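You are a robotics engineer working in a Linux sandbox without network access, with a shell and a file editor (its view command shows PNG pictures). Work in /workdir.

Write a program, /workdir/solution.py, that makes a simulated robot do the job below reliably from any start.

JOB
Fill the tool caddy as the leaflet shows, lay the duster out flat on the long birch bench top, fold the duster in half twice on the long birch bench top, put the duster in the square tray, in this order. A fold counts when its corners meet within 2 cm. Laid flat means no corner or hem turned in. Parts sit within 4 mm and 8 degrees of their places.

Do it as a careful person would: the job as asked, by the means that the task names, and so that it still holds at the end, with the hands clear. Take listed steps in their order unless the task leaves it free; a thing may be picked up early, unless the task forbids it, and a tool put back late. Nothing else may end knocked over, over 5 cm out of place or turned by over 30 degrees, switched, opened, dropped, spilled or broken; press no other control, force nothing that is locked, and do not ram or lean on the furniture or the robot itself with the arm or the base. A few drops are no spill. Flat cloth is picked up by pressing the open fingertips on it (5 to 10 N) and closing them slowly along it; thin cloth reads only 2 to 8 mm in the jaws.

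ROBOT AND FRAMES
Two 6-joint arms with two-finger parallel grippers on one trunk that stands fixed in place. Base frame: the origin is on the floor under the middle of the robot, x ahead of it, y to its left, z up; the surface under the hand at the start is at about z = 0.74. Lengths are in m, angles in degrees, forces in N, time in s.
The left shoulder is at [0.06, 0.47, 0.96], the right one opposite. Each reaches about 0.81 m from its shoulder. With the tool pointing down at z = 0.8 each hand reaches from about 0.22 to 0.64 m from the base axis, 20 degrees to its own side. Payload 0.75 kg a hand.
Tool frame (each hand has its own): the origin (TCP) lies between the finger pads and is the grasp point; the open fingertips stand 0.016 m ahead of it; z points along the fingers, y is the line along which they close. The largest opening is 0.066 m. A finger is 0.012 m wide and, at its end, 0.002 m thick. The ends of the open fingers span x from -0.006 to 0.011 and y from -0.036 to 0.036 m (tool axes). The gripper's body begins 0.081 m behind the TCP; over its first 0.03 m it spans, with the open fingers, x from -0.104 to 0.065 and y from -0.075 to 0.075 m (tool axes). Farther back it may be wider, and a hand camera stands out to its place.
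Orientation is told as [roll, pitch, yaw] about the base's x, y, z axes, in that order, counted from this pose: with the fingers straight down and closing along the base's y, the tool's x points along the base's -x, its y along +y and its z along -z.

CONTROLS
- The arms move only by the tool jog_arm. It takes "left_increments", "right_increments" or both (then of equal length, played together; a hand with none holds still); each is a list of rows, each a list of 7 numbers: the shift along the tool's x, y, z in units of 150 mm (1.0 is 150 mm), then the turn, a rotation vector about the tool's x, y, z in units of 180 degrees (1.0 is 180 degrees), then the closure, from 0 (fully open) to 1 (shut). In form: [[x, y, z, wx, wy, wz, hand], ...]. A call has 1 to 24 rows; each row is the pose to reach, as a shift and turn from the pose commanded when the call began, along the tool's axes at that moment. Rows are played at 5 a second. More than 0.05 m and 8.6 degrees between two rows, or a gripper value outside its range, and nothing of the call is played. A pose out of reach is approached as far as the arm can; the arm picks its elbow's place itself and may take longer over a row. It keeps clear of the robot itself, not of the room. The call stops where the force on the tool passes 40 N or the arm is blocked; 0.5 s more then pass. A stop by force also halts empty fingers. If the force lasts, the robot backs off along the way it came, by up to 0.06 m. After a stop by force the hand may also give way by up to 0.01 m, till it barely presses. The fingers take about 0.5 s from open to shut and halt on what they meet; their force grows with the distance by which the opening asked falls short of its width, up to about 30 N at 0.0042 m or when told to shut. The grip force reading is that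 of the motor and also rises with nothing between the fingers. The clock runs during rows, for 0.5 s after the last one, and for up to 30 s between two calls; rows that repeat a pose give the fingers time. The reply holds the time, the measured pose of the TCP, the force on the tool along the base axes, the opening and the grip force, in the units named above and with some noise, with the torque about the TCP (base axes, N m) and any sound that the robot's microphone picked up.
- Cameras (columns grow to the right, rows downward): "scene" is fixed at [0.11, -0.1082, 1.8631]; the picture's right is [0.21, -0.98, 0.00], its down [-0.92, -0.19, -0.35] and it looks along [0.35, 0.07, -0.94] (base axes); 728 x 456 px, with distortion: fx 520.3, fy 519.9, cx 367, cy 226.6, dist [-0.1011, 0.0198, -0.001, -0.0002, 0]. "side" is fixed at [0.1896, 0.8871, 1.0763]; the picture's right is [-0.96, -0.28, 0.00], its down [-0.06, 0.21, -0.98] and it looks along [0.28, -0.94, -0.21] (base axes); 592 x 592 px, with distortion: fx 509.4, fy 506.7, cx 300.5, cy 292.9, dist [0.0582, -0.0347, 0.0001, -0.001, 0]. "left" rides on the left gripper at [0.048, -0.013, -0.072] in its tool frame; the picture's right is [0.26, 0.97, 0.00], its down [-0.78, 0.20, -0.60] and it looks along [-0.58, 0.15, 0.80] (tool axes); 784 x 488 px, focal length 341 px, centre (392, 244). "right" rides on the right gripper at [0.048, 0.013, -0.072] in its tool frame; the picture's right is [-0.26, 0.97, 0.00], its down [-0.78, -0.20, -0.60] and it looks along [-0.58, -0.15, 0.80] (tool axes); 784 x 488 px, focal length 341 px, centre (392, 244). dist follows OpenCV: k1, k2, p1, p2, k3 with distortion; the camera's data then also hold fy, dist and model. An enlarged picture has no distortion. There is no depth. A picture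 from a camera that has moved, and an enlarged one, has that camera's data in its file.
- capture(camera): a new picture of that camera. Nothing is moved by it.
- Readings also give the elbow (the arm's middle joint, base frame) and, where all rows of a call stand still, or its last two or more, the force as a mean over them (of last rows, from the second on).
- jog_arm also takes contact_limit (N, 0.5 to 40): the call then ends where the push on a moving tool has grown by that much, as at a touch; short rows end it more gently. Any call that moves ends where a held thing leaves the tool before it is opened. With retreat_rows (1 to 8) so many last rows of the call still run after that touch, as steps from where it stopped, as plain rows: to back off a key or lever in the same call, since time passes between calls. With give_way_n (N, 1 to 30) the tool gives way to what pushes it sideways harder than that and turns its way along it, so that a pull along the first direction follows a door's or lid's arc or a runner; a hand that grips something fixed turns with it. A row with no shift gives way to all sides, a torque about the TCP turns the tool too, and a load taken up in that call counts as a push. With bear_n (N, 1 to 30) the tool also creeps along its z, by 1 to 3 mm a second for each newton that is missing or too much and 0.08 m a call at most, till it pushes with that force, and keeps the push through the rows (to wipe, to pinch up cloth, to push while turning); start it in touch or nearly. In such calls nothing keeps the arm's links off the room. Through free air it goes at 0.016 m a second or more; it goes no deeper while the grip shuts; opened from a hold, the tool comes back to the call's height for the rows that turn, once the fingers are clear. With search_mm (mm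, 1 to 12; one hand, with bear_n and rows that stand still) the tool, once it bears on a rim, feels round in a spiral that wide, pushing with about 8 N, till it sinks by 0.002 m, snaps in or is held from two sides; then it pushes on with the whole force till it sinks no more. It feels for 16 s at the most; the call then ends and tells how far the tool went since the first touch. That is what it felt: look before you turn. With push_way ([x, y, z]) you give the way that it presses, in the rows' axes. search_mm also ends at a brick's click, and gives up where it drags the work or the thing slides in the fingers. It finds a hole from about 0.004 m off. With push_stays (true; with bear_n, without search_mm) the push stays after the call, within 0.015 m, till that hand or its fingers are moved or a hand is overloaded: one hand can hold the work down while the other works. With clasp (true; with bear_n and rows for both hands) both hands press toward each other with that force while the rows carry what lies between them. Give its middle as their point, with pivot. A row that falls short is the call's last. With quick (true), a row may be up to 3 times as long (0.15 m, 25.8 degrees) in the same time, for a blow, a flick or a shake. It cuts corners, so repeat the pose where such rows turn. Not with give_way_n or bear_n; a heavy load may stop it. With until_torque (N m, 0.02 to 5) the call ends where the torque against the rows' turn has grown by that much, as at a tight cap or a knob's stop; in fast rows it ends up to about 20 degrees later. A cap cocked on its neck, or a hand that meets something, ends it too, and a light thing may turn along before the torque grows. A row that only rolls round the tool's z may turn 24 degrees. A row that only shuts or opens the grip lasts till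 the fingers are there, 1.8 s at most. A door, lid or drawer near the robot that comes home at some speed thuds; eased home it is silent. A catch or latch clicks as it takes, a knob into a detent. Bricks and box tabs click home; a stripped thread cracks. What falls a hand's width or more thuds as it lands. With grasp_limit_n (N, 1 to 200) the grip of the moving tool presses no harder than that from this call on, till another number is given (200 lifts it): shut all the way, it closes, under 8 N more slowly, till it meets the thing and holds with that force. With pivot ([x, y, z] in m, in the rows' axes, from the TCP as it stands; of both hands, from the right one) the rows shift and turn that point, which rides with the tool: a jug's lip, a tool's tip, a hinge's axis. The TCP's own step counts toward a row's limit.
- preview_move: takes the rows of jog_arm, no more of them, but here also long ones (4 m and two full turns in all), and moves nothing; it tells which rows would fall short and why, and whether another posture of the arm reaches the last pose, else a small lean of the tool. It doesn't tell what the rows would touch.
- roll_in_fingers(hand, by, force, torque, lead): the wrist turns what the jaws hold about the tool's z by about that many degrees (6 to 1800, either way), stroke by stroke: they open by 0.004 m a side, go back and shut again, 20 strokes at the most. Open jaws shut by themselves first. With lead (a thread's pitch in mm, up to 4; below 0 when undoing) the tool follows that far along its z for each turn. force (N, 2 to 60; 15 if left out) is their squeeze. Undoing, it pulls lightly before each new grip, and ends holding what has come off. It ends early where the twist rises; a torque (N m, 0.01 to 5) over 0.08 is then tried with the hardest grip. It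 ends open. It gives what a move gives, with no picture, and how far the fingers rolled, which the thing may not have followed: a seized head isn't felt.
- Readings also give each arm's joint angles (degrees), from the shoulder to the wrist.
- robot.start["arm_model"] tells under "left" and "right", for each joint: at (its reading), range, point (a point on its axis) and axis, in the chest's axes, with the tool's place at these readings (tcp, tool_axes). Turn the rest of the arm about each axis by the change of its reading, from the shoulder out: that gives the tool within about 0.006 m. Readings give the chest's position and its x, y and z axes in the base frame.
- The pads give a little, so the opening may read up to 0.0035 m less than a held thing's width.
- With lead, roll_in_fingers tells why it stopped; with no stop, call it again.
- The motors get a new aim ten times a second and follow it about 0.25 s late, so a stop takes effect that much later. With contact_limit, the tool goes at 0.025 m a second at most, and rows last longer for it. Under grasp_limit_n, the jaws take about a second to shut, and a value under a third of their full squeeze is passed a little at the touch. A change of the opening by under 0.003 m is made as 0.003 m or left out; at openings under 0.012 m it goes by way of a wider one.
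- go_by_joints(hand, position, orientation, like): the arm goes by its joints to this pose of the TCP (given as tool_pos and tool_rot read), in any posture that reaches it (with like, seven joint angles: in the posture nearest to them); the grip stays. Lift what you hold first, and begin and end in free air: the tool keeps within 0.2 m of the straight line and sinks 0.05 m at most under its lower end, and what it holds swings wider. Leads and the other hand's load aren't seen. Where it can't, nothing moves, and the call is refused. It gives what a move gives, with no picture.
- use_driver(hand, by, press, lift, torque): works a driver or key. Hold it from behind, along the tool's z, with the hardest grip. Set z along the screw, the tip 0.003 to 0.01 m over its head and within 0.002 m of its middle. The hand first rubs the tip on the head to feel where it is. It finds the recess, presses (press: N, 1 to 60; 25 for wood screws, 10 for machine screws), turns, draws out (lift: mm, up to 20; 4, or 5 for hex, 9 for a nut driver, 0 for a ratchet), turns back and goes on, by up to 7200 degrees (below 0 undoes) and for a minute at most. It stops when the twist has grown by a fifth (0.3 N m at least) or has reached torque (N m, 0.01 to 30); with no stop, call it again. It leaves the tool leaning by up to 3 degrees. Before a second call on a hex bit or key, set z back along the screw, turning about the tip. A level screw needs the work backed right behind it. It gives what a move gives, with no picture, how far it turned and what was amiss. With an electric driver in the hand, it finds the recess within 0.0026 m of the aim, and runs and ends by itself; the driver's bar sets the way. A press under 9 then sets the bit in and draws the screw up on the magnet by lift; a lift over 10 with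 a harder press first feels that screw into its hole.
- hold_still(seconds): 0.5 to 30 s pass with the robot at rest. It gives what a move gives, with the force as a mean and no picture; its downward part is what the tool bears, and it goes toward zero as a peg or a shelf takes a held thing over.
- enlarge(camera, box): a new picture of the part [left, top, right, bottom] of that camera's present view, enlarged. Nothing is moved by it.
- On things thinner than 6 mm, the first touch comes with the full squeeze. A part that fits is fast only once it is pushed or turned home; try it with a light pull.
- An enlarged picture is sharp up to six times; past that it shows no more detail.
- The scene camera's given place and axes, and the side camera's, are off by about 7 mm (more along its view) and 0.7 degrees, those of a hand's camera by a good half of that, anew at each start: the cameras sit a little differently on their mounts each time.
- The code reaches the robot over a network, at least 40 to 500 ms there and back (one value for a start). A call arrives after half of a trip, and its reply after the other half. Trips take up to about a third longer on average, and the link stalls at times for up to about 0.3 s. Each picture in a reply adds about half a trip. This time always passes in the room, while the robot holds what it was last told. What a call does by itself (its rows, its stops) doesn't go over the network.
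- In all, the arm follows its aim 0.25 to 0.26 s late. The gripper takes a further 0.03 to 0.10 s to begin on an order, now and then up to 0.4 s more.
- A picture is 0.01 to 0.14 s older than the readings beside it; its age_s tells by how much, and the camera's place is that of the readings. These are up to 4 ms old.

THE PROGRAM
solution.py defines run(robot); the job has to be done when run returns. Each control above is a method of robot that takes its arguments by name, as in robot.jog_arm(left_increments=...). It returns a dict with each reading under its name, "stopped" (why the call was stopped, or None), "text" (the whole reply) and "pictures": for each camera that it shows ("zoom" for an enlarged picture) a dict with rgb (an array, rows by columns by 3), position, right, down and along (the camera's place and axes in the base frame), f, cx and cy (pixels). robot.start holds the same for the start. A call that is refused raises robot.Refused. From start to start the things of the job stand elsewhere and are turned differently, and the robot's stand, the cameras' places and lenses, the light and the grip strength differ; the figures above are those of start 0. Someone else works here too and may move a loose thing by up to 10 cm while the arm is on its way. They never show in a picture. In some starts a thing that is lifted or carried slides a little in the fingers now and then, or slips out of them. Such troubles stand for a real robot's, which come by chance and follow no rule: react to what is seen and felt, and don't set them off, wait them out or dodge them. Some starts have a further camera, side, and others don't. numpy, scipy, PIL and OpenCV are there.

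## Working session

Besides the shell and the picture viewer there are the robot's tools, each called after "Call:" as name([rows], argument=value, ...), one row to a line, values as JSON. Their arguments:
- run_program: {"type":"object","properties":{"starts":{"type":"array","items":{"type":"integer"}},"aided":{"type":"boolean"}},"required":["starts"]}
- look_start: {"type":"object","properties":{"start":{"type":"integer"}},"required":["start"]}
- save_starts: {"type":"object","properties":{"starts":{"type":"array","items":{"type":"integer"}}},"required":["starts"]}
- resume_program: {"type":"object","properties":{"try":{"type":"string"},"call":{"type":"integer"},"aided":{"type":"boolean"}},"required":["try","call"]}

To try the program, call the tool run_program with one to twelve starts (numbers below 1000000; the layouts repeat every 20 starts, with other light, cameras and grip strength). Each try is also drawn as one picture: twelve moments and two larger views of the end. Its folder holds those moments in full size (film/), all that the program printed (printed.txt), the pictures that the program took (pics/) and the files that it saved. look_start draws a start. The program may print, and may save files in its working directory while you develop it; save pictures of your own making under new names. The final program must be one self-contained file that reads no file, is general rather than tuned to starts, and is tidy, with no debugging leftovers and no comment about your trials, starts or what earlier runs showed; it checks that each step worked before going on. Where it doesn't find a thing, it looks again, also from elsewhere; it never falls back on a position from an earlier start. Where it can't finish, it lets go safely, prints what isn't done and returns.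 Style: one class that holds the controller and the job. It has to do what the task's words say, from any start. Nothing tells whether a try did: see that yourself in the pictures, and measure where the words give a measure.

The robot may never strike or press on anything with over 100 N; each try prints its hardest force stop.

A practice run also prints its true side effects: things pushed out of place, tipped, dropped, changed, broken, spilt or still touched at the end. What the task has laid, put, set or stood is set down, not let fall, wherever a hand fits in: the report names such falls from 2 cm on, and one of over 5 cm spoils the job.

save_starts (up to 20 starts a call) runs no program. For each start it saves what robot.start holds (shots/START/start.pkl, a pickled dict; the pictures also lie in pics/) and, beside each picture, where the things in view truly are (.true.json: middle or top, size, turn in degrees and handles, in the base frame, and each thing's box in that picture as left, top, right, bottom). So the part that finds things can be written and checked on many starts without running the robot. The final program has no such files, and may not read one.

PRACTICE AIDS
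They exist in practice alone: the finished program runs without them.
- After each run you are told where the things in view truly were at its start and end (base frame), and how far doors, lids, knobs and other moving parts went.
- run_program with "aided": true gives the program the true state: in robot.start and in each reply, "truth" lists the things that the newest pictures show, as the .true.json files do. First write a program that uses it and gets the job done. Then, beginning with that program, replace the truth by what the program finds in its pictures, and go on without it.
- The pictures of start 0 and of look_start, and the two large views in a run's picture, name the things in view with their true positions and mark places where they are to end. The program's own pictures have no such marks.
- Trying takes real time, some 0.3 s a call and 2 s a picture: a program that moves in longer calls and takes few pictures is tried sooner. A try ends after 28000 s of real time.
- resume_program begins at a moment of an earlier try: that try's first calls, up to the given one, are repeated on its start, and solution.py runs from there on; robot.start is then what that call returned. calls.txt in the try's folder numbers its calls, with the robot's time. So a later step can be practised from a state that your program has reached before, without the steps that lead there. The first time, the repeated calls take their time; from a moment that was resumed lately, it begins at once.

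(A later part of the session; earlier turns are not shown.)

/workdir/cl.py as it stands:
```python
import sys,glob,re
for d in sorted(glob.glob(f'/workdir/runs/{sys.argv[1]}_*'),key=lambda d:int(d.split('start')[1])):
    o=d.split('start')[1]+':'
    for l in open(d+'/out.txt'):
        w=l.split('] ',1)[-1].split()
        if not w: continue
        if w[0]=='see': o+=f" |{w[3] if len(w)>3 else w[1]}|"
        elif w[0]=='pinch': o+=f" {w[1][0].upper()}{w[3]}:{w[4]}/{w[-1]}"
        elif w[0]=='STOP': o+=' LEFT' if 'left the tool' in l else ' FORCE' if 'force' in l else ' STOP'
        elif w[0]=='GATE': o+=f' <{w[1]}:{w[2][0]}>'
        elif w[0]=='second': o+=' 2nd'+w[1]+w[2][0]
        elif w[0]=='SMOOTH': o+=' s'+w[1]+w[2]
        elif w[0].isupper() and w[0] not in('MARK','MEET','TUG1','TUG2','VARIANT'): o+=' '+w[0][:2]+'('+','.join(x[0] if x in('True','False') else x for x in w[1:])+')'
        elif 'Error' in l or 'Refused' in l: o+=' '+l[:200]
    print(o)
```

```bash
cd /workdir && python cl.py 073 && python fo.py 073
```

```text
142: |0.25| DR(1.0,0.6) R1:35/5.6 |0.44| SP(1.7,0.7,0.0) LEFT L1:37/1.5 R2:19/1.9 |0.63| |0.63| SP(2.9,1.0,0.9) L0:7/1.5 R3:15/3.7 |0.89| s12 |0.89| s03 |0.97| s00 |0.97| |0.97| LEFT L0:47/1.5 R3:44/1.5 |0.51| |0.5| |0.5| PA(fold_away) R2:36/2.2 |0.26| |0.27| |0.27| PA(fold_across) R2:171/1.9 |0.25| FA(put_away) |0.25| DR(0.8,0.7) R2:18/4.7 |0.48| SP(1.9,0.8,0.0) LEFT L2:23/1.9 R1:26/1.9 |0.79| s12 |0.83| s03 |0.86| s11 |0.85| s33 |0.85| s21 |0.85| s30 |0.85| s23 |0.85| s32 |0.85| FE(2.2) L2:34/1.5 R1:21/1.5 |0.41| |0.41| SP(2.1,0.9,0.1) LEFT L3:10/1.5 R0:22/1.2 |0.57| SP(1.6,0.4,0.9) LEFT L3:12/0.9 R1:72/0.0 R0:63/1.5 |0.78| SP(0.9,0.2,0.9) L3:15/1.2 R0:15/1.9 |0.8| SL(21) |0.87| s12 |0.86| s11 |0.85| s22 |0.85| s32 |0.87| FE(1.2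) LEFT L3:23/1.5 R0:24/1.5 |0.63| |0.63| SP(0.8,0.5,0.0) L2:8/1.5 R1:50/1.5 |0.84| SL(47) |0.84| s00 |0.85| s11 |0.84| s22 |0.84| s10 |0.84| FE(2.3) L2:22/1.5 R1:41/1.5 |0.55| |0.55| SP(2.8,0.7,0.6) LEFT L3:16/1.5 R0:20/1.5 |0.96| SL(33) |0.95| s00 |0.95| s22 |0.95| SP(1.1,0.7,1.0) LEFT L3:21/1.2 R0:22/1.2 |0.98| s00 |0.97| s22 |0.96| SP(1.0,0.7,1.0) L3:20/1.5 R0:11/1.5 |0.99| s00 |0.97| s22 |0.96| SP(1.3,0.7,1.0) LEFT L3:20/1.9 R0:24/1.5 |0.97| s22 |0.96| SP(1.2,0.7,1.0) L3:19/1.5 R0:23/1.2 |0.97| s00 |0.97| s22 |0.97| SP(1.6,0.7,1.0) LEFT L3:24/1.5 R0:21/1.5 |0.97| s00 |0.97| s22 |0.96| SP(1.4,0.7,1.0) L3:23/1.2 R0:29/1.2 |0.98| s22 |0.97| SP(0.8,0.7,1.0) L3:20/1.5 R0:15/1.5 |0.98| s22 |0.96| FE(0.9) LEFT L3:19/0.9 R0:22/1.5 |0.59| |0.59| DR(1.8,0.5) R3:25/1.9
160: |0.27| DR(0.6,0.4) R2:20/1.9 |0.31| DR(1.2,0.8) R0:27/1.7 |0.48| SP(1.9,0.9,0.0) LEFT L0:23/1.8 R3:25/2.4 |0.75| SP(1.0,0.9,0.3) LEFT L0:35/1.7 R3:20/2.0 |0.58| |0.58| SP(2.6,0.7,0.7) LEFT L1:19/1.6 R2:19/0.0 LEFT R2:21/0.0 |0.58| SP(2.7,0.7,1.0) LEFT L1:17/1.6 R2:23/1.4 |0.89| s12 |0.88| s03 |0.97| s22 |0.97| SP(1.2,0.7,1.0) L1:3/1.3 R2:3/1.4 |0.97| s00 |0.96| s22 |0.96| FE(1.6) L1:5/1.6 R2:27/1.3 |0.6| |0.6| DR(1.1,0.7) R2:26/1.8 |0.36| SP(1.1,0.7,0.0) L2:24/1.8 R1:56/2.2 |0.68| SP(1.6,0.7,0.3) LEFT L2:26/1.6 R3:19/1.8 |0.95| SL(26) |0.94| s11 |0.94| FE(1.5) LEFT L2:26/1.7 R3:8/1.8 |0.48| |0.48| SP(1.7,0.7,0.6) LEFT L1:1/1.4 R0:21/3.8 |0.88| s12 |0.88| s03 |0.88| s00 |0.88| s22 |0.88| s21 |0.88| s30 |0.89| FE(3.2) LEFT L1:9/1.6 R0:10/1.7 |0.57| |0.57| SP(2.9,0.6,0.8) L2:7/1.4 R3:23/1.6 |0.98| SL(24) |0.98| s22 |0.97| L2:33/1.7 R3:28/1.8 |0.97| L2:41/1.7 R3:36/9.6 |0.5| |0.51| |0.5| PA(fold_away) R0:39/2.0 |0.26| |0.26| |0.26| FA(fold_across) |0.26| DR(0.5,0.8) R3:153/2.2 |0.23| DR(0.8,0.8) R2:17/1.6 |0.34|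 SP(1.6,0.8,0.0) LEFT L0:29/1.8 R2:36/2.5 |0.42| SP(1.4,0.8,0.1) L0:19/1.4 R3:28/1.0 |0.85| SL(38) |0.91| s11 |0.91| s33 |0.91| s23 |0.9| s32 |0.91| SP(2.3,0.8,0.4) L0:9/1.7 R3:29/1.4 |0.93| SL(16) |0.94| s00 |0.94| s33 |0.95| s23 |0.94| s32 |0.94| SP(1.2,1.0,0.7) L0:20/1.4 R3:17/4.6 |0.95| s11 |0.95| s33 |0.95| s23 |0.94| s32 |0.94| SP(1.2,1.0,0.9) L0:11/1.6 R3:11/1.7 |0.92| s11 |0.92| s33 |0.94| s23 |0.94| s32 |0.94| SP(1.3,1.0,0.9) L0:14/1.6 R3:3/1.7 |0.94| s11 |0.94| s33 |0.95| s23 |0.94| s32 |0.95| SP(1.0,1.0,0.9) L0:26/1.7 R3:10/1.6 |0.95| s11 |0.95| s33 |0.93| s23 |0.93| SP(1.3,1.0,0.9) L0:20/1.6 R3:10/1.4
161: |0.26| DR(0.6,0.5) R0:18/1.7 |0.5| SP(1.4,0.6,0.0) L0:21/9.5 R3:76/1.7 |0.72| SP(1.9,0.6,0.8) L0:44/1.7 R1:16/0.0 LEFT LEFT R1:13/1.7 |0.97| SL(49) |0.96| s00 |0.96| SP(2.3,0.9,1.0) L0:26/1.4 R1:20/1.4 |0.96| SL(37) |0.98| s33 |0.98| FE(2.1) LEFT L0:17/1.7 R1:17/1.4 |0.55| |0.55| SP(2.5,0.7,0.8) L3:2/1.7 R2:19/1.7 |0.57| |0.57| DR(1.3,0.7) R1:22/1.4 |0.46| SP(1.8,0.7,0.0) LEFT L1:19/2.0 R0:39/2.0 |0.66| DR(1.0,1.0) R2:19/1.7 |0.46| SP(2.3,1.0,0.0) L2:31/2.0 R3:54/2.0 |0.6| DR(0.6,0.4) R3:2/1.0 |0.47| SP(2.9,0.7,0.7) L3:18/0.0 R0:20/1.7 L3:22/1.7 |0.54| |0.54| DR(1.5,0.9) R1:18/1.7 |0.41| SP(2.0,0.9,0.2) L1:21/1.7 R0:81/2.0 |0.52| |0.52| SP(2.2,0.9,0.8) L2:3/1.4 R3:25/1.7 |0.97| SL(39) |0.96| s03 |0.95| s33 |0.96| L2:33/1.7 R3:30/1.4 |0.49| |0.5| |0.5| PA(fold_away) |0.5| R0:47/2.0 |0.25| |0.26| |0.27| FA(fold_across) |0.27| DR(0.8,0.7) R0:3/1.4 |0.46| SP(2.8,0.7,1.0) L0:22/1.7 R1:17/1.4 |0.98| SL(57) |0.98| L0:39/1.7 R1:45/1.7 |0.51| |0.51| |0.5| PA(fold_away) R1:44/2.4 |0.27| |0.27| |0.26| PA(fold_across) R3:156/2.0 |0.25| FA(put_away) |0.25| DR(0.6,0.6) R1:15/1.7 |0.48| SP(1.8,0.9,0.0) L2:32/2.0 R3:38/2.0 |0.42| |0.42| SP(2.0,0.1,0.9) L3:15/1.4 R0:16/1.4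 |0.95| SL(61) |0.95| s00 |0.95| s22 |0.96| L3:23/1.7 R0:27/0.3 |0.93| L3:24/1.4 R0:41/1.4 |0.5| |0.5| |0.5| FA(fold_away)
163: |0.29| DR(0.8,0.6) R3:17/1.6 |0.39| SP(1.5,0.6,0.0) LEFT L3:10/1.6 R2:99/0.0 R2:95/1.9 |0.69| SP(2.3,0.3,1.0) L3:21/9.7 R0:17/0.0 LEFT R0:19/1.6 |0.96| SL(65) |0.96| s22 |0.96| s23 |0.96| |0.98| |0.97| L3:33/1.3 R0:41/1.5 |0.96| L3:34/1.6 R0:37/1.3 |0.52| |0.52| |0.52| FA(fold_away) |0.52| SP(2.8,0.7,1.0) L3:117/1.9 R0:136/0.0 LEFT R0:115/1.8 |0.52| SP(2.9,1.0,0.7) LEFT L2:3/0.0 R1:17/1.5 L2:13/1.8 |0.37| SP(2.7,0.8,0.9) L3:89/1.8 R0:61/1.8 |0.61| SP(2.3,0.3,0.9) L3:4/1.8 R0:19/1.6 |0.89| SL(37) |0.88| s12 |0.96| s00 |0.96| LEFT L3:26/1.6 R0:41/1.3 |0.5| |0.49| |0.49| PA(fold_away) |0.52| R1:39/1.9 |0.27| |0.27| |0.27| PA(fold_across) R1:163/1.9 |0.26| PA(put_away) DO() |0.26| |0.26| DR(0.8,0.8) R0:17/1.9 |0.28| DR(1.1,0.7) LEFT R1:157/1.8 |0.25| DR(1.0,0.8) R2:30/1.9 |0.47| SP(2.8,0.8,1.0) L2:20/1.6 R3:15/1.6 |0.97| SL(42) |0.98| s11 |0.98| LEFT L2:38/1.5 R3:40/0.0 |0.97| L2:39/1.6 R3:29/1.6 |0.51| |0.51| |0.51| PA(fold_away) R0:46/1.9 |0.26| |0.27| |0.27| FA(fold_across) |0.27| DR(0.5,0.4) LEFT R0:14/1.6 |0.4| SP(1.9,0.9,0.0) L0:28/1.6 R3:63/1.5 |0.63| SP(2.1,0.9,0.9) L0:29/0.0 R1:16/0.0 LEFT L0:38/0.0 R1:14/0.0 |0.69| SP(2.0,0.9,0.7) LEFT L0:37/0.0 R1:12/0.1 LEFT L0:18/1.2 R1:23/1.6 |0.95| SL(55) |0.95| L0:41/1.6 R1:45/1.5 |0.95| FORCE L0:32/1.6 R1:20/1.5 |0.43| |0.43| |0.43| FA(fold_away)
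164: |0.26| DR(1.1,1.0) R0:24/2.3 |0.47| SP(2.0,1.0,0.0) LEFT L0:21/1.9 R3:97/2.3 |0.51| |0.51| SP(2.7,0.7,1.0) LEFT L1:9/1.1 R2:14/0.0 R2:17/1.5 |0.95| SL(45) |0.91| s12 |0.91| s03 |0.91| s22 |0.92| s23 |0.92| SP(1.2,0.7,1.0) LEFT L1:14/1.5 R2:10/1.5 |0.97| L1:42/1.5 R2:41/1.5 |0.5| |0.5| |0.49| FA(fold_away) |0.49| SP(2.9,0.8,1.0) L1:116/1.5 R3:120/1.9 |0.49| SP(2.6,0.7,0.7) L0:18/1.5 R2:23/1.5 |0.42| SP(1.3,0.7,0.9) LEFT LEFT L0:18/1.5 R3:17/0.0 R3:17/1.5 |0.94| SL(18) |0.95| s03 |0.95| s33 |0.96| s30 |0.96| SP(1.1,0.7,0.9) L0:14/1.5 R3:19/1.5 |0.95| s03 |0.95| s33 |0.96| s23 |0.96| s30 |0.97| SP(1.1,0.8,0.0) LEFT L0:14/1.5 R1:53/0.0 R1:51/0.0 |0.92| s33 |0.94| s23 |0.93| s32 |0.93| SP(1.2,0.7,1.0) LEFT L0:18/1.1 R3:24/1.5 |0.96| SL(24) |0.95| s23 |0.94| s32 |0.95| FE(1.0) L0:16/1.5 R3:23/0.0 R3:10/0.0 |0.94| s33 |0.95| SP(0.8,0.9,1.0) L0:23/1.5 R3:23/1.5 |0.97| SL(20) |0.95| SP(1.0,0.9,0.5) L0:15/1.5 R3:31/1.5 |0.95| SL(12) |0.96| s10 |0.95| s03 |0.95| s01 |0.95| SP(0.6,0.9,1.0) L0:22/1.5 R3:18/1.5 |0.97| s33 |0.96| SP(1.8,0.9,1.0) L0:23/1.5 R3:21/0.4 LEFT R3:24/0.0 |0.95| SL(27) |0.96| s10 |0.95| s01 |0.95| SP(1.3,0.9,1.0) L0:23/1.5 R3:23/1.5 |0.97| SL(18) |0.96| FE(1.3) L0:22/1.5 R3:23/1.1 |0.59| |0.59| SP(2.3,0.2,0.9) L1:13/1.5 R2:22/1.5 |0.88| SL(17) |0.86| s12 |0.95| s03 |0.95| s00 |0.95| s30 |0.95| |0.97| LEFT LEFT L1:30/1.5 R2:36/0.0 |0.97| L1:27/1.5 R2:32/0.0 |0.94| L1:38/1.5 R2:40/1.5 |0.46| |0.46| |0.47| FA(fold_away) |0.47| SP(2.3,0.6,0.8) L1:105/0.0 R2:68/1.9 LEFT L1:81/1.9
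165: |0.25| DR(1.1,1.0) R0:26/1.8 |0.41| SP(2.0,1.0,0.0) L0:31/1.8 R1:78/1.8 |0.66| SP(1.9,1.0,0.7) L0:20/0.7 R3:18/1.4 STOP STOP |0.19| |0.19| |0.19| |0.19| |0.19| |0.19| |0.19| |0.2| |0.2| |0.2| |0.2| |0.2| |0.2| |0.2| |0.19| |0.19| |0.19| |0.19| |0.19| |0.19| |0.19| |0.19| |0.19| |0.19| |0.19| |0.19| |0.19| TR(RuntimeError('the,duster,did,not,come,out,flat')) |0.19| |0.19| |0.19| |0.19| |0.19| |0.19| |0.19| |0.19| |0.19| |0.19| |0.19| |0.19| |0.19| |0.19| |0.19| |0.19| |0.19| |0.19| |0.19| |0.19| |0.19| |0.19| |0.19| |0.19| |0.19| |0.19| |0.19| |0.19| |0.19| |0.19| TR(RuntimeError('the,duster,did,not,come,out,flat')) |0.19| |0.19| |0.19| |0.19| |0.19| |0.19| |0.19| |0.19| |0.19| |0.19| |0.19| |0.19| |0.19| |0.19| |0.19| |0.19| |0.19| |0.19| |0.19| |0.19| |0.19| |0.19| |0.19| |0.19| |0.19| |0.19| |0.19| |0.19| |0.19| |0.19| TR(RuntimeError('the,duster,did,not,come,out,flat')) |0.19| |0.19| |0.19| |0.19| |0.19| |0.19| |0.19| |0.19| |0.19| |0.19| |0.19| |0.19| |0.19| |0.19| |0.19| |0.19| |0.19| |0.19| |0.19| |0.19| |0.19| |0.19| |0.19| |0.19| |0.19| |0.19| |0.19| |0.19| |0.19| |0.19| TR(RuntimeError('the,duster,did,not,come,out,flat')) |0.19| |0.19| |0.19| |0.19| |0.19| |0.19| |0.19| |0.19| |0.19| |0.19| |0.19| |0.19| |0.19| |0.19| |0.19| |0.19| |0.19| |0.19| |0.19| |0.19| |0.19| |0.19| |0.19| |0.19| |0.19| |0.19| |0.19| |0.19| |0.19| |0.19| TR(RuntimeError('the,duster,did,not,come,out,flat')) |0.19| |0.19| |0.19| |0.19| |0.19| |0.19| |0.19| |0.19| |0.19| |0.19| |0.19| |0.19| |0.19| |0.19| |0.19| |0.19| |0.19| |0.19| |0.19| |0.19| |0.19| |0.19| |0.19| |0.19| |0.19| |0.19| |0.19| |0.19| |0.19| |0.19| TR(RuntimeError('the,duster,did,not,come,out,flat')) |0.19| |0.19| |0.19| |0.19| |0.19| |0.19| |0.19| |0.19| |0.19| |0.19| |0.19| |0.19| |0.19| |0.19| |0.19| |0.19| |0.19| |0.19|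 |0.19| |0.19| |0.19| |0.19| |0.19| |0.19| |0.19| |0.19| |0.19| |0.19| |0.19| |0.19| TR(RuntimeError('the,duster,did,not,come,out,flat')) |0.19| |0.19| |0.19| |0.19| |0.19| |0.19| |0.19| |0.19| |0.19| |0.19| |0.19| |0.19| |0.19| |0.19| |0.19| |0.19| |0.19| |0.19| |0.19| |0.19| |0.19| |0.19| |0.19| |0.19| |0.19| |0.19| |0.19| |0.19| |0.19| |0.19| TR(RuntimeError('the,duster,did,not,come,out,flat')) |0.19| |0.19| |0.19| |0.19| |0.19| |0.19| |0.19| |0.19| |0.19| |0.19| |0.19| |0.19| |0.19| |0.19| |0.19| |0.19| |0.19| |0.19| |0.19| |0.19| |0.19| |0.19| |0.19| |0.19| |0.19| |0.19| |0.19| |0.19| |0.19| |0.19| TR(RuntimeError('the,duster,did,not,come,out,flat')) |0.19| |0.19| |0.19| |0.19| |0.19| |0.19| |0.19| |0.19| |0.19| |0.19| |0.19| |0.19| |0.19| |0.19| |0.19| |0.19| |0.19| |0.19| |0.19| |0.19| |0.19| |0.19| |0.19| |0.19| |0.19| |0.19|
166: |0.24| DR(0.7,0.6) R0:25/1.9 |0.5| SP(1.8,0.9,0.0) L0:33/2.6 R3:37/2.6 |0.41| DR(1.0,0.9) R0:29/8.4 |0.48| SP(2.2,0.9,0.4) L0:22/1.9 R3:40/1.9 |0.82| SL(20) |0.83| s12 |0.86| s11 |0.86| s33 |0.88| s21 |0.88| SP(1.0,0.9,0.4) LEFT L0:15/1.4 R1:43/1.9 |0.87| SL(19) |0.88| s12 |0.9| s11 |0.9| s33 |0.91| s21 |0.91| SP(1.0,0.7,0.2) L0:22/1.7 R1:35/1.7 |0.9| SL(21) |0.9| s12 |0.95| s11 |0.94| s10 |0.96| s01 |0.97| DR(0.0,0.9) R1:15/1.2 |0.47| SP(1.8,0.9,0.0) LEFT L1:15/1.9 R0:8/4.8 |0.33| DR(0.9,0.9) R1:36/2.4 |0.45| SP(2.0,0.9,0.5) LEFT L1:23/1.7 R0:17/0.0 R0:13/5.8 STOP STOP STOP |0.19| DR(0.2,0.4) R2:17/2.2 |0.34| SP(1.5,0.2,0.8) L1:10/4.1 R3:10/1.7 |0.44| DR(1.1,0.8) R0:1/1.9 |0.37| DR(1.2,0.8) R2:17/1.2 |0.37| DR(1.5,0.8) R0:15/3.6 |0.4| SP(2.6,0.9,0.0) LEFT L0:16/2.6 R3:62/1.9 |0.51| |0.51| SP(2.1,0.5,0.2) LEFT L1:13/1.9 R2:20/3.1 |0.93| SL(38) |0.92| s12 |0.92| s00 |0.92| s22 |0.94| LEFT L1:42/1.4 R2:38/1.4 |0.51| |0.5| |0.5| FA(fold_away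) |0.5| SP(2.3,0.4,0.9) LEFT L1:100/1.4 R3:112/0.0 R3:110/6.5 |0.47| SP(2.3,0.3,0.7) L0:19/1.4 R3:14/3.8 |0.59| SP(0.9,0.3,0.5) LEFT L1:16/1.7 R3:68/1.9 |0.42| SP(1.1,0.4,0.7) L1:49/0.7 R0:13/1.9 LEFT
167: |0.27| DR(1.1,0.9) R0:11/1.9 |0.41| SP(1.8,0.9,0.0) L0:25/1.9 R1:92/1.9 |0.59| |0.59| SP(2.4,0.6,0.7) LEFT L1:4/1.3 R2:20/0.0 R2:16/1.9 |0.97| s12 |0.97| LEFT L1:43/1.5 R2:42/1.3 |0.46| |0.48| |0.48| PA(fold_away) |0.49| R3:43/2.3 |0.26| |0.26| |0.26| PA(fold_across) R3:177/1.7 |0.26| PA(put_away) DO() |0.26| |0.26| DR(0.9,0.8) R3:18/2.1 |0.28| DR(1.0,0.8) R0:114/1.7 |0.35| SP(1.7,0.8,0.8) LEFT L1:71/1.9 R3:25/2.1 |0.57| SP(1.9,0.8,0.9) L0:75/0.0 R2:18/1.5 L1:75/1.3 |0.59| |0.59| SP(3.2,1.0,1.0) L0:22/1.5 R3:23/1.5 |0.96| L0:39/1.5 R3:30/1.7 |0.48| |0.48| |0.5| FA(fold_away) |0.5| SP(2.5,1.0,0.2) LEFT L0:116/1.7 R3:117/1.9 |0.52| SP(2.7,0.9,0.7) L1:19/1.5 R3:12/1.3 |0.88| s12 |0.87| s03 |0.88| s22 |0.88| FE(2.5) L1:24/4.2 R2:17/1.9 |0.59| |0.59| SP(2.9,0.8,0.9) L0:18/1.3 R3:20/1.3 |0.97| L0:36/1.7 R3:26/1.7 |0.51| |0.5| |0.49| PA(fold_away) |0.5| R3:33/2.5 |0.25| |0.26| |0.26| FA(fold_across) |0.26| DR(0.7,0.6) R0:10/1.5 |0.42| DR(1.1,0.8) R2:26/1.7 |0.4| SP(1.8,0.9,0.0) L2:21/1.7 R1:64/1.7 |0.59| DR(0.9,0.9) R2:31/2.1 |0.35| SP(1.3,0.9,0.0) L2:34/1.5 R0:89/1.9 |0.57| DR(1.0,0.9) R2:36/1.9 |0.35| SP(1.3,0.9,0.0) LEFT L2:28/1.5 R1:89/1.9 |0.55| |0.55| SP(1.5,0.5,0.3) L3:12/1.7 R0:33/1.5
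168: |0.25| DR(0.9,0.7) R2:14/4.2 |0.49| SP(1.7,0.7,0.0) L2:8/0.0 R0:72/1.8 L2:25/3.0 |0.63| SP(1.2,0.4,0.7) LEFT L2:50/1.2 R1:22/1.6 |0.93| SL(61) |0.97| |0.97| L2:36/6.8 R1:24/1.6 |0.51| |0.51| |0.51| PA(fold_away) |0.51| R0:47/2.8 |0.26| |0.26| |0.26| PA(fold_across) LEFT R0:168/2.0 |0.25| PA(put_away) DO() |0.25| |0.25| DR(0.9,0.8) R1:16/4.8 |0.4| SP(2.0,0.8,0.7) L1:9/2.0 R2:3/2.6 |0.52| DR(1.2,0.9) R1:68/1.8 |0.35| SP(1.1,0.0,0.5) LEFT L1:18/1.8 R3:21/2.0 |0.47| |0.47| DR(1.0,0.6) R2:19/1.8 |0.48| SP(1.3,0.7,0.0) L2:36/4.0 R3:57/1.8 |0.72| SP(0.9,0.7,0.0) LEFT L2:34/0.0 R3:53/3.2 L2:28/1.8 LEFT |0.39| SP(1.4,0.3,0.9) L2:61/6.0 R0:18/2.8 |0.39| SP(1.8,0.6,0.9) L2:15/0.0 R0:12/1.6 LEFT L2:20/0.0 |0.4| DR(0.9,0.4) R2:22/1.8 |0.42| SP(2.2,0.9,0.0) LEFT L2:31/1.8 R3:19/2.8 |0.5| |0.5| SP(3.3,1.0,0.8) L1:21/1.6 R0:16/0.6 LEFT |0.37| DR(1.2,1.0) R0:19/2.2 |0.5| SP(2.1,1.0,0.0) L0:35/4.4 R1:4/2.0 |0.51| |0.51| SP(2.8,0.8,0.5) LEFT L1:11/1.8 R2:14/0.0 R2:12/8.0 |0.64| |0.64| SP(1.7,0.8,0.2) L0:22/1.8 R3:13/1.6 LEFT |0.34| DR(1.3,1.0) R2:53/1.6 |0.36| SP(1.5,1.0,0.0) L2:56/1.8 R3:24/1.6 |0.62| DR(1.2,0.8) R2:23/2.0 |0.53| SP(2.1,0.9,0.0) LEFT L2:38/1.8 R1:12/2.0 |0.5|
169: |0.24| DR(0.5,0.5) R2:14/1.8 |0.39| SP(1.3,0.7,0.0) LEFT L2:24/2.0 R3:50/2.0 TR(RuntimeError('the,duster,was,not,found')) TR(RuntimeError('the,duster,was,not,found')) TR(RuntimeError('the,duster,was,not,found')) TR(RuntimeError('the,duster,was,not,found')) TR(RuntimeError('the,duster,was,not,found')) TR(RuntimeError('the,duster,was,not,found')) TR(RuntimeError('the,duster,was,not,found')) TR(RuntimeError('the,duster,was,not,found')) TR(RuntimeError('the,duster,was,not,found')) TR(RuntimeError('the,duster,was,not,found')) TR(RuntimeError('the,duster,was,not,found')) TR(RuntimeError('the,duster,was,not,found'))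 TR(RuntimeError('the,duster,was,not,found')) TR(RuntimeError('the,duster,was,not,found')) TR(RuntimeError('the,duster,was,not,found')) TR(RuntimeError('the,duster,was,not,found')) TR(RuntimeError('the,duster,was,not,found')) TR(RuntimeError('the,duster,was,not,found')) TR(RuntimeError('the,duster,was,not,found')) TR(RuntimeError('the,duster,was,not,found')) TR(RuntimeError('the,duster,was,not,found')) TR(RuntimeError('the,duster,was,not,found')) TR(RuntimeError('the,duster,was,not,found')) TR(RuntimeError('the,duster,was,not,found')) TR(RuntimeError('the,duster,was,not,found')) TR(RuntimeError('the,duster,was,not,found')) TR(RuntimeError('the,duster,was,not,found')) TR(RuntimeError('the,duster,was,not,found')) TR(RuntimeError('the,duster,was,not,found')) TR(RuntimeError('the,duster,was,not,found')) TR(RuntimeError('the,duster,was,not,foun< truncated 13482 characters >uster,was,not,found')) TR(RuntimeError('the,duster,was,not,found')) TR(RuntimeError('the,duster,was,not,found')) TR(RuntimeError('the,duster,was,not,found')) TR(RuntimeError('the,duster,was,not,found')) TR(RuntimeError('the,duster,was,not,found')) TR(RuntimeError('the,duster,was,not,found')) TR(RuntimeError('the,duster,was,not,found')) TR(RuntimeError('the,duster,was,not,found')) TR(RuntimeError('the,duster,was,not,found')) TR(RuntimeError('the,duster,was,not,found')) TR(RuntimeError('the,duster,was,not,found')) TR(RuntimeError('the,duster,was,not,found')) TR(RuntimeError('the,duster,was,not,found')) TR(RuntimeError('the,duster,was,not,found')) TR(RuntimeError('the,duster,was,not,found')) TR(RuntimeError('the,duster,was,not,found')) TR(RuntimeError('the,duster,was,not,found')) TR(RuntimeError('the,duster,was,not,found')) TR(RuntimeError('the,duster,was,not,found')) TR(RuntimeError('the,duster,was,not,found'))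 TR(RuntimeError('the,duster,was,not,found')) TR(RuntimeError('the,duster,was,not,found')) TR(RuntimeError('the,duster,was,not,found')) TR(RuntimeError('the,duster,was,not,found')) TR(RuntimeError('the,duster,was,not,found')) TR(RuntimeError('the,duster,was,not,found')) TR(RuntimeError('the,duster,was,not,found')) TR(RuntimeError('the,duster,was,not,found')) TR(RuntimeError('the,duster,was,not,found')) TR(RuntimeError('the,duster,was,not,found')) TR(RuntimeError('the,duster,was,not,found')) TR(RuntimeError('the,duster,was,not,found')) TR(RuntimeError('the,duster,was,not,found')) TR(RuntimeError('the,duster,was,not,found')) TR(RuntimeError('the,duster,was,not,found')) TR(RuntimeError('the,duster,was,not,found')) TR(RuntimeError('the,duster,was,not,found')) TR(RuntimeError('the,duster,was,not,found')) TR(RuntimeError('the,duster,was,not,found')) TR(RuntimeError('the,duster,was,not,found')) TR(RuntimeError('the,duster,was,not,found')) TR(RuntimeError('the,duster,was,not,found')) TR(RuntimeError('the,duster,was,not,found')) TR(RuntimeError('the,duster,was,not,found')) TR(RuntimeError('the,duster,was,not,found')) TR(RuntimeError('the,duster,was,not,found')) TR(RuntimeError('the,duster,was,not,found')) TR(RuntimeError('the,duster,was,not,found')) TR(RuntimeError('the,duster,was,not,found')) TR(RuntimeError('the,duster,was,not,found')) TR(RuntimeError('the,duster,was,not,found')) TR(RuntimeError('the,duster,was,not,found')) TR(RuntimeError('the,duster,was,not,found')) TR(RuntimeError('the,duster,was,not,found')) TR(RuntimeError('the,duster,was,not,found')) TR(RuntimeError('the,duster,was,not,found')) TR(RuntimeError('the,duster,was,not,found')) TR(RuntimeError('the,duster,was,not,found')) TR(RuntimeError('the,duster,was,not,found')) TR(RuntimeError('the,duster,was,not,found'))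 TR(RuntimeError('the,duster,was,not,found')) TR(RuntimeError('the,duster,was,not,found')) TR(RuntimeError('the,duster,was,not,found')) TR(RuntimeError('the,duster,was,not,found')) TR(RuntimeError('the,duster,was,not,found')) TR(RuntimeError('the,duster,was,not,found')) TR(RuntimeError('the,duster,was,not,found')) TR(RuntimeError('the,duster,was,not,found')) TR(RuntimeError('the,duster,was,not,found')) TR(RuntimeError('the,duster,was,not,found')) TR(RuntimeError('the,duster,was,not,found')) TR(RuntimeError('the,duster,was,not,found')) TR(RuntimeError('the,duster,was,not,found')) TR(RuntimeError('the,duster,was,not,found')) TR(RuntimeError('the,duster,was,not,found')) TR(RuntimeError('the,duster,was,not,found')) TR(RuntimeError('the,duster,was,not,found')) TR(RuntimeError('the,duster,was,not,found')) TR(RuntimeError('the,duster,was,not,found')) TR(RuntimeError('the,duster,was,not,found')) TR(RuntimeError('the,duster,was,not,found')) TR(RuntimeError('the,duster,was,not,found')) TR(RuntimeError('the,duster,was,not,found')) TR(RuntimeError('the,duster,was,not,found')) TR(RuntimeError('the,duster,was,not,found')) TR(RuntimeError('the,duster,was,not,found')) TR(RuntimeError('the,duster,was,not,found')) TR(RuntimeError('the,duster,was,not,found')) TR(RuntimeError('the,duster,was,not,found')) TR(RuntimeError('the,duster,was,not,found')) TR(RuntimeError('the,duster,was,not,found')) TR(RuntimeError('the,duster,was,not,found')) TR(RuntimeError('the,duster,was,not,found')) TR(RuntimeError('the,duster,was,not,found')) TR(RuntimeError('the,duster,was,not,found')) TR(RuntimeError('the,duster,was,not,found')) TR(RuntimeError('the,duster,was,not,found')) TR(RuntimeError('the,duster,was,not,found')) TR(RuntimeError('the,duster,was,not,found')) TR(RuntimeError('the,duster,was,not,found'))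 TR(RuntimeError('the,duster,was,not,found')) TR(RuntimeError('the,duster,was,not,found')) TR(RuntimeError('the,duster,was,not,found')) TR(RuntimeError('the,duster,was,not,found')) TR(RuntimeError('the,duster,was,not,found')) TR(RuntimeError('the,duster,was,not,found')) TR(RuntimeError('the,duster,was,not,found')) TR(RuntimeError('the,duster,was,not,found')) TR(RuntimeError('the,duster,was,not,found')) TR(RuntimeError('the,duster,was,not,found')) TR(RuntimeError('the,duster,was,not,found')) TR(RuntimeError('the,duster,was,not,found')) TR(RuntimeError('the,duster,was,not,found')) TR(RuntimeError('the,duster,was,not,found')) TR(RuntimeError('the,duster,was,not,found')) TR(RuntimeError('the,duster,was,not,found')) TR(RuntimeError('the,duster,was,not,found')) TR(RuntimeError('the,duster,was,not,found')) TR(RuntimeError('the,duster,was,not,found')) TR(RuntimeError('the,duster,was,not,found')) TR(RuntimeError('the,duster,was,not,found')) TR(RuntimeError('the,duster,was,not,found')) TR(RuntimeError('the,duster,was,not,found')) TR(RuntimeError('the,duster,was,not,found')) TR(RuntimeError('the,duster,was,not,found')) TR(RuntimeError('the,duster,was,not,found')) TR(RuntimeError('the,duster,was,not,found')) TR(RuntimeError('the,duster,was,not,found')) TR(RuntimeError('the,duster,was,not,found')) TR(RuntimeError('the,duster,was,not,found')) TR(RuntimeError('the,duster,was,not,found')) TR(RuntimeError('the,duster,was,not,found')) TR(RuntimeError('the,duster,was,not,found')) TR(RuntimeError('the,duster,was,not,found')) TR(RuntimeError('the,duster,was,not,found')) TR(RuntimeError('the,duster,was,not,found')) TR(RuntimeError('the,duster,was,not,found')) TR(RuntimeError('the,duster,was,not,found')) TR(RuntimeError('the,duster,was,not,found')) TR(RuntimeError('the,duster,was,not,found'))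 TR(RuntimeError('the,duster,was,not,found')) TR(RuntimeError('the,duster,was,not,found')) TR(RuntimeError('the,duster,was,not,found'))
173: |0.27| DR(0.8,0.6) LEFT R2:27/3.8 |0.4| SP(1.5,0.6,0.0) L2:22/2.2 R1:42/2.0 |0.51| DR(1.0,0.8) R3:23/0.0 R3:27/2.1 |0.56| SP(1.8,0.9,0.0) L3:13/1.8 R2:93/2.7 |0.49| SP(1.3,0.9,0.1) LEFT L3:22/1.3 R1:27/2.2 |0.28| DR(0.9,0.6) R2:18/2.9 |0.31| DR(1.0,1.0) R0:27/2.0 |0.43| SP(1.7,1.0,0.0) LEFT L0:22/1.8 R1:23/2.0 |0.68| FE(1.2) L0:23/1.7 R1:50/2.3 |0.58| |0.58| SP(2.3,1.0,0.2) L3:13/1.3 R2:21/1.7 |0.97| s22 |0.97| LEFT L3:29/9.1 R2:30/1.6 |0.51| |0.49| |0.49| FA(fold_away) |0.49| SP(3.0,0.9,1.0) LEFT L3:114/2.3 R1:125/2.0 |0.5| |0.5| SP(2.5,0.8,0.5) LEFT L0:9/2.1 R2:21/2.9 |0.49| DR(1.0,0.7) LEFT R1:22/0.0 R1:28/2.0 |0.54| SP(1.6,0.7,0.0) LEFT L1:15/1.8 R0:67/1.8 |0.73| SP(0.9,0.7,0.0) LEFT L1:15/1.2 R3:68/2.0 |0.49| SP(2.0,0.7,1.0) L1:23/0.0 R0:36/1.8 L1:35/2.3 |0.86| SL(39) |0.9| s03 |0.89| s22 |0.9| SP(2.1,0.7,0.9) L1:9/1.7 R0:22/1.6 |0.64| |0.64| SP(1.8,0.3,0.4) LEFT L2:20/1.8 R3:38/2.7 |0.98| s11 |0.98| FE(2.4) L2:13/6.6 R3:20/1.6 |0.61| |0.61| SP(2.2,0.5,0.8) L1:7/2.6 R0:18/0.0 LEFT LEFT R0:28/1.7 |0.58| |0.58| SP(2.4,1.0,0.7) L2:21/4.9 R3:5/4.6 |0.98| s11 |0.97| |0.98| FORCE L2:35/1.8 R3:31/0.5 |0.95| L2:36/1.7 R3:42/2.0 |0.5| |0.51| |0.5| PA(fold_away) |0.5| |0.5| R0:50/3.0 |0.26| |0.26| |0.26| PA(fold_across) LEFT R1:173/2.0 |0.26| PA(put_away) DO() |0.26|
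178: |0.28| DR(0.8,0.6) R0:23/1.8 |0.63| DR(1.0,0.8) R2:20/9.5 |0.4| SP(1.9,0.8,0.0) LEFT L2:30/1.8 R3:24/1.8 |0.29| DR(0.8,0.8) LEFT R2:30/2.4 |0.34| SP(2.2,0.8,0.0) L2:23/1.8 R3:70/1.8 |0.71| SP(1.8,0.8,0.7) LEFT L2:4/1.4 R1:2/1.8 LEFT |0.35| DR(1.2,0.8) R0:27/1.8 |0.39| SP(1.2,0.8,0.0) LEFT L0:23/1.8 R3:20/1.4 |0.97| SL(47) |0.96| s03 |0.97| FE(2.2) LEFT L0:22/1.8 R1:9/1.8 |0.45| |0.45| SP(1.5,0.1,0.4) L3:9/0.0 R2:21/0.0 L3:5/1.8 R2:21/1.8 |0.49| |0.49| SP(2.7,0.8,0.7) L0:5/1.8 R2:20/0.7 |0.97| SL(38) |0.96| L0:32/1.8 R1:39/1.8 |0.51| |0.51| |0.52| FA(fold_away) |0.52| SP(3.1,1.0,1.0) L0:104/1.8 R1:121/1.8 |0.49| SP(2.0,0.7,0.3) L3:1/1.8 R1:13/1.8 |0.96| SL(55) |0.95| s00 |0.95| SP(2.3,0.7,0.7) LEFT L3:24/1.4 R2:28/1.4 |0.98| SL(50) |0.97| s00 |0.97| L3:31/1.0 R2:40/1.4 |0.52| |0.51| |0.51| FA(fold_away) |0.51| SP(2.5,0.7,0.8) LEFT L3:99/2.1 R1:122/2.1 |0.44| SP(2.1,0.3,0.7) L0:28/1.4 R2:24/8.8 |0.46| DR(1.1,1.0) LEFT R1:24/0.0 R1:23/1.8 |0.5| SP(2.5,1.0,0.4) L1:21/1.8 R0:75/1.8 |0.64| SP(3.0,1.0,0.9) LEFT L1:8/1.8 R2:9/0.7 |0.96| SL(48) |0.95| s22 |0.96| s10 |0.96| SP(2.3,1.0,0.8) LEFT L1:20/0.0 R2:22/1.8 L1:13/1.8 |0.94| SL(43) |0.96| s22 |0.95| SP(2.5,0.7,0.7) LEFT L1:13/1.0 R0:17/1.8 |0.95| SL(38) |0.96| s22 |0.96| L1:30/1.8 R0:38/1.8 |0.47| |0.5| |0.49| FA(fold_away)

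142/351 hems [6 8] u [155 147] d [7 0] adv [27 17] u2 [138 142] raw1 L-11,-6,0 R4,-7,0 pre1 L-9,-6,1 R5,-7,0 [303 148 296 145] [4 5 6 7] [8 10] PASS
      hem 31 296 u 148 adv 11 u2 147 raw2 15 pre2 17 (-10,-7,0 1,5,2 -4,8,5) fold_a 17 (-9,-7,1 2,6,1 -4,9,5) [152 155 154 151] [5 4 2 9] [15] PASS
      put_aw 29 (-13,3,0 1,14,2 7,24,2) [149 143 161 146] [6 2 5 6] [26] FAIL
160/618 hems [12 27] fold L-286,0,0 R-287,-13,3 [294 288 295 294] [5 11 4 14] [10 0]
160/633 hems [15 15] u [161 155] d [10 7] adv [37 28] u2 [141 141] raw1 L-7,-20,8 R-1,-25,19 pre1 L-9,-15,5 R5,-23,12 [303 146 302 146] [5 6 9 7] [7 13] PASS
      hem 35 302 u 146 adv 8 u2 151 raw2 48 pre2 37 (-8,-15,4 -14,22,4 -14,2,24) fold_a 36 (-7,-15,4 -13,20,4 -14,3,21) [150 153 157 150] [5 3 3 10] [23] [150 153 157 150] [5 3 3 10] [23 4] FAIL
161/570 hems [8 8] u [151 144] d [7 -2] adv [21 12] u2 [130 142] raw1 L-24,5,21 R-2,-11,8 pre1 L-17,0,13 R-3,-11,10 [294 146 295 146] [6 3 5 4] [17 7] PASS
      hem 33 300 u 150 adv 15 u2 146 raw2 19 pre2 24 (-11,1,6 3,9,0 2,21,6) fold_a 25 (-9,0,4 4,10,-1 2,22,5) [149 152 154 154] [3 3 2 6] [19] [149 152 154 154] [3 3 2 6] [19 1] FAIL
161/715 hems [7 12] u [153 149] d [3 -2] adv [26 18] u2 [130 140] raw1 L3,-21,4 R-11,-8,2 pre1 L3,-20,4 R-9,-7,2 [303 147 296 146] [3 4 3 11] [10 10] PASS
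      hem 28 296 u 161 adv 32 u2 141 raw2 24 pre2 23 (4,-23,0 5,-21,2 13,-7,8) fold_a 22 (4,-22,0 6,-20,3 14,-6,7) [151 154 155 148] [4 2 3 9] [16] PASS
      put_aw 24 (-16,-6,4 -21,1,5 -5,15,9) [151 142 157 145] [6 2 3 8] [22] FAIL
161/909 fold L-275,32,0 R-283,20,1 [289 289 295 285] [10 4 9 6] [4 3]
161/923 hems [8 8] u [144 140] d [12 -5] adv [12 5] u2 [135 139] raw1 L-53,14,18 R-4,-7,6 pre1 L-28,2,20 R-4,-7,5 [304 144 293 149] [5 5 3 4] [20 7] FAIL
163/325 hems [25 12] fold L-292,15,5 R-291,7,6 [298 294 293 293] [13 3 6 3] [4 -0]
163/340 hems [13 18] u [161 160] d [5 5] adv [38 33] u2 [124 141] raw1 L-19,-9,0 R1,-12,6 pre1 L-22,-9,0 R-2,-10,8 [295 148 299 151] [7 4 6 5] [21 11] FAIL
163/495 hems [7 7] u [162 152] d [6 1] adv [37 25] u2 [137 139] raw1 L-5,7,0 R6,-13,6 pre1 L-7,3,1 R6,-7,5 [295 149 294 143] [6 8 8 5] [7 7] PASS
      hem 32 302 u 159 adv 29 u2 140 raw2 22 pre2 21 (-6,4,1 -13,3,11 -16,5,12) [151 151 153 150] [4 5 4 8] [13] PASS
      put_aw 24 (-6,9,1 -13,13,9 -13,18,10) [148 144 149 157] [12 3 3 3] [16] PASS
163/675 fold L-290,-1,5 R-283,-17,9 [294 291 297 291] [2 13 5 3] [1 5]
163/688 hems [10 19] u [159 159] d [0 6] adv [36 32] u2 [119 122] raw1 L-12,2,4 R-10,-20,-1 pre1 L-12,0,3 R-8,-14,-1 [298 149 291 148] [3 3 4 4] [14 15] PASS
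      hem 25 291 u 150 adv 14 u2 145 raw2 24 pre2 23 (-12,0,1 -17,-5,14 -11,4,4) fold_a 21 (-12,0,1 -16,-4,13 -8,6,5) [148 155 158 148] [5 12 5 11] [19] [148 155 158 148] [5 12 5 11] [19 2] FAIL
163/878 hems [10 27] fold L-286,-19,-9 R-293,-26,-5 [290 297 293 293] [6 5 5 3] [4 2]
163/893 hems [21 15] u [120 141] d [6 12] adv [0 0] u2 [118 141] raw1 L-53,-8,8 R-51,-19,-2 pre1 L-66,-9,5 R-56,-12,-2 [301 133 297 121] [6 4 2 8] [39 5] FAIL
164/342 hems [11 11] u [160 144] d [5 6] adv [31 15] u2 [130 137] raw1 L-22,-7,13 R16,-12,-4 pre1 L-24,-3,13 R18,-12,-4 [290 150 296 152] [3 5 12 11] [22 9] FAIL
164/830 fold L-278,22,5 R-284,14,0 [291 290 295 289] [7 3 5 12] [4 -0]
164/846 fold L-269,32,2 R-284,12,6 [292 287 296 279] [13 4 5 11] [9 -0]
164/861 hems [10 20] u [144 132] d [12 12] adv [9 0] u2 [130 134] raw1 L-40,23,25 R-55,-12,13 pre1 L-44,31,9 R-57,-14,7 [286 142 292 147] [7 15 8 7] [33 -0] FAIL
166/654 hems [2 11] u [152 144] d [12 -5] adv [22 12] u2 [132 138] raw1 L-33,-12,-4 R16,13,16 pre1 L-35,-7,-1 R19,22,10 [288 148 294 156] [11 4 8 7] [14 6] FAIL
167/287 hems [15 9] u [167 142] d [12 -5] adv [39 15] u2 [140 114] raw1 L10,-4,7 R0,1,1 pre1 L8,0,5 R5,2,0 [295 144 290 145] [4 4 4 4] [3 1] PASS
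      hem 31 295 u 150 adv 15 u2 133 raw2 24 pre2 8 (4,0,2 5,-4,4 4,4,4) fold_a 10 (3,0,2 4,-4,3 7,6,2) [154 151 154 152] [6 5 4 6] [12] PASS
      put_aw 14 (-1,1,2 -6,0,2 4,10,2) [143 146 149 147] [4 4 2 5] [15] PASS
167/498 hems [10 19] u [153 138] d [4 12] adv [22 5] u2 [127 129] raw1 L-11,-9,-5 R-47,-22,29 pre1 L-11,-6,-5 R-9,-30,9 [299 142 300 150] [5 3 12 10] [9 30] FAIL
167/654 hems [20 22] u [158 147] d [9 3] adv [30 17] u2 [125 126] raw1 L-14,0,7 R-18,-17,16 pre1 L-14,-1,-2 R-12,-10,4 [303 147 281 145] [4 4 2 3] [13 13] PASS
      hem 30 294 u 134 adv 6 u2 131 raw2 107 pre2 113 (-14,-2,0 -58,45,27 -60,95,9) fold_a 117 (-14,-3,2 -66,45,22 -69,94,5) [151 155 150 147] [3 7 3 4] [38] [151 155 150 147] [3 7 3 4] [38 4] FAIL
168/345 hems [10 20] u [152 148] d [0 4] adv [24 17] u2 [135 141] raw1 L-7,-3,0 R-3,-8,8 pre1 L-3,-3,0 R-1,-8,5 [295 147 294 149] [3 2 3 5] [5 6] PASS
      hem 32 297 u 109 adv 15 u2 107 raw2 21 pre2 16 (-2,-3,0 -3,2,3 -4,7,12) [149 154 149 151] [2 5 4 5] [10] PASS
      put_aw 20 (-5,-3,0 -10,9,1 -3,15,9) [147 144 150 145] [5 3 2 4] [17] PASS
173/407 hems [18 9] u [149 146] d [12 -5] adv [20 14] u2 [134 145] raw1 L-31,-1,18 R10,-8,-3 pre1 L-17,-6,9 R10,-7,-2 [302 151 289 150] [5 6 9 10] [20 7] FAIL
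173/752 fold L-277,-10,-3 R-277,-10,5 [293 288 296 288] [7 9 3 7] [6 2]
173/765 hems [15 15] u [147 146] d [1 7] adv [17 13] u2 [134 140] raw1 L-24,-8,-3 R-7,-32,-1 pre1 L-2,-15,1 R0,-16,-1 [300 148 301 147] [4 4 5 4] [3 14] PASS
      hem 41 308 u 153 adv 19 u2 143 raw2 24 pre2 23 (-2,-13,0 -10,-21,3 -5,-15,3) [151 153 153 150] [7 4 3 7] [8] PASS
      put_aw 18 (-4,-9,1 -16,-9,2 -7,-2,2) [146 143 151 148] [8 2 3 5] [8] PASS
178/466 hems [19 22] u [155 147] d [12 5] adv [27 17] u2 [120 138] raw1 L-23,-24,0 R-8,-16,20 pre1 L-18,-30,0 R-1,-17,5 [299 148 301 155] [4 5 5 24] [38 19] FAIL
178/605 hems [0 9] u [152 143] d [12 -5] adv [22 11] u2 [128 140] raw1 L-27,-14,0 R31,-31,-3 pre1 L-31,-11,3 R30,-27,-3 [296 158 294 152] [14 4 25 9] [32 26] FAIL
178/852 hems [10 5] u [147 133] d [7 -5] adv [13 0] u2 [134 128] raw1 L-55,15,26 R-27,-4,-12 pre1 L-9,-12,9 R34,-15,-13 [291 158 301 144] [16 4 20 10] [5 17] FAIL
```

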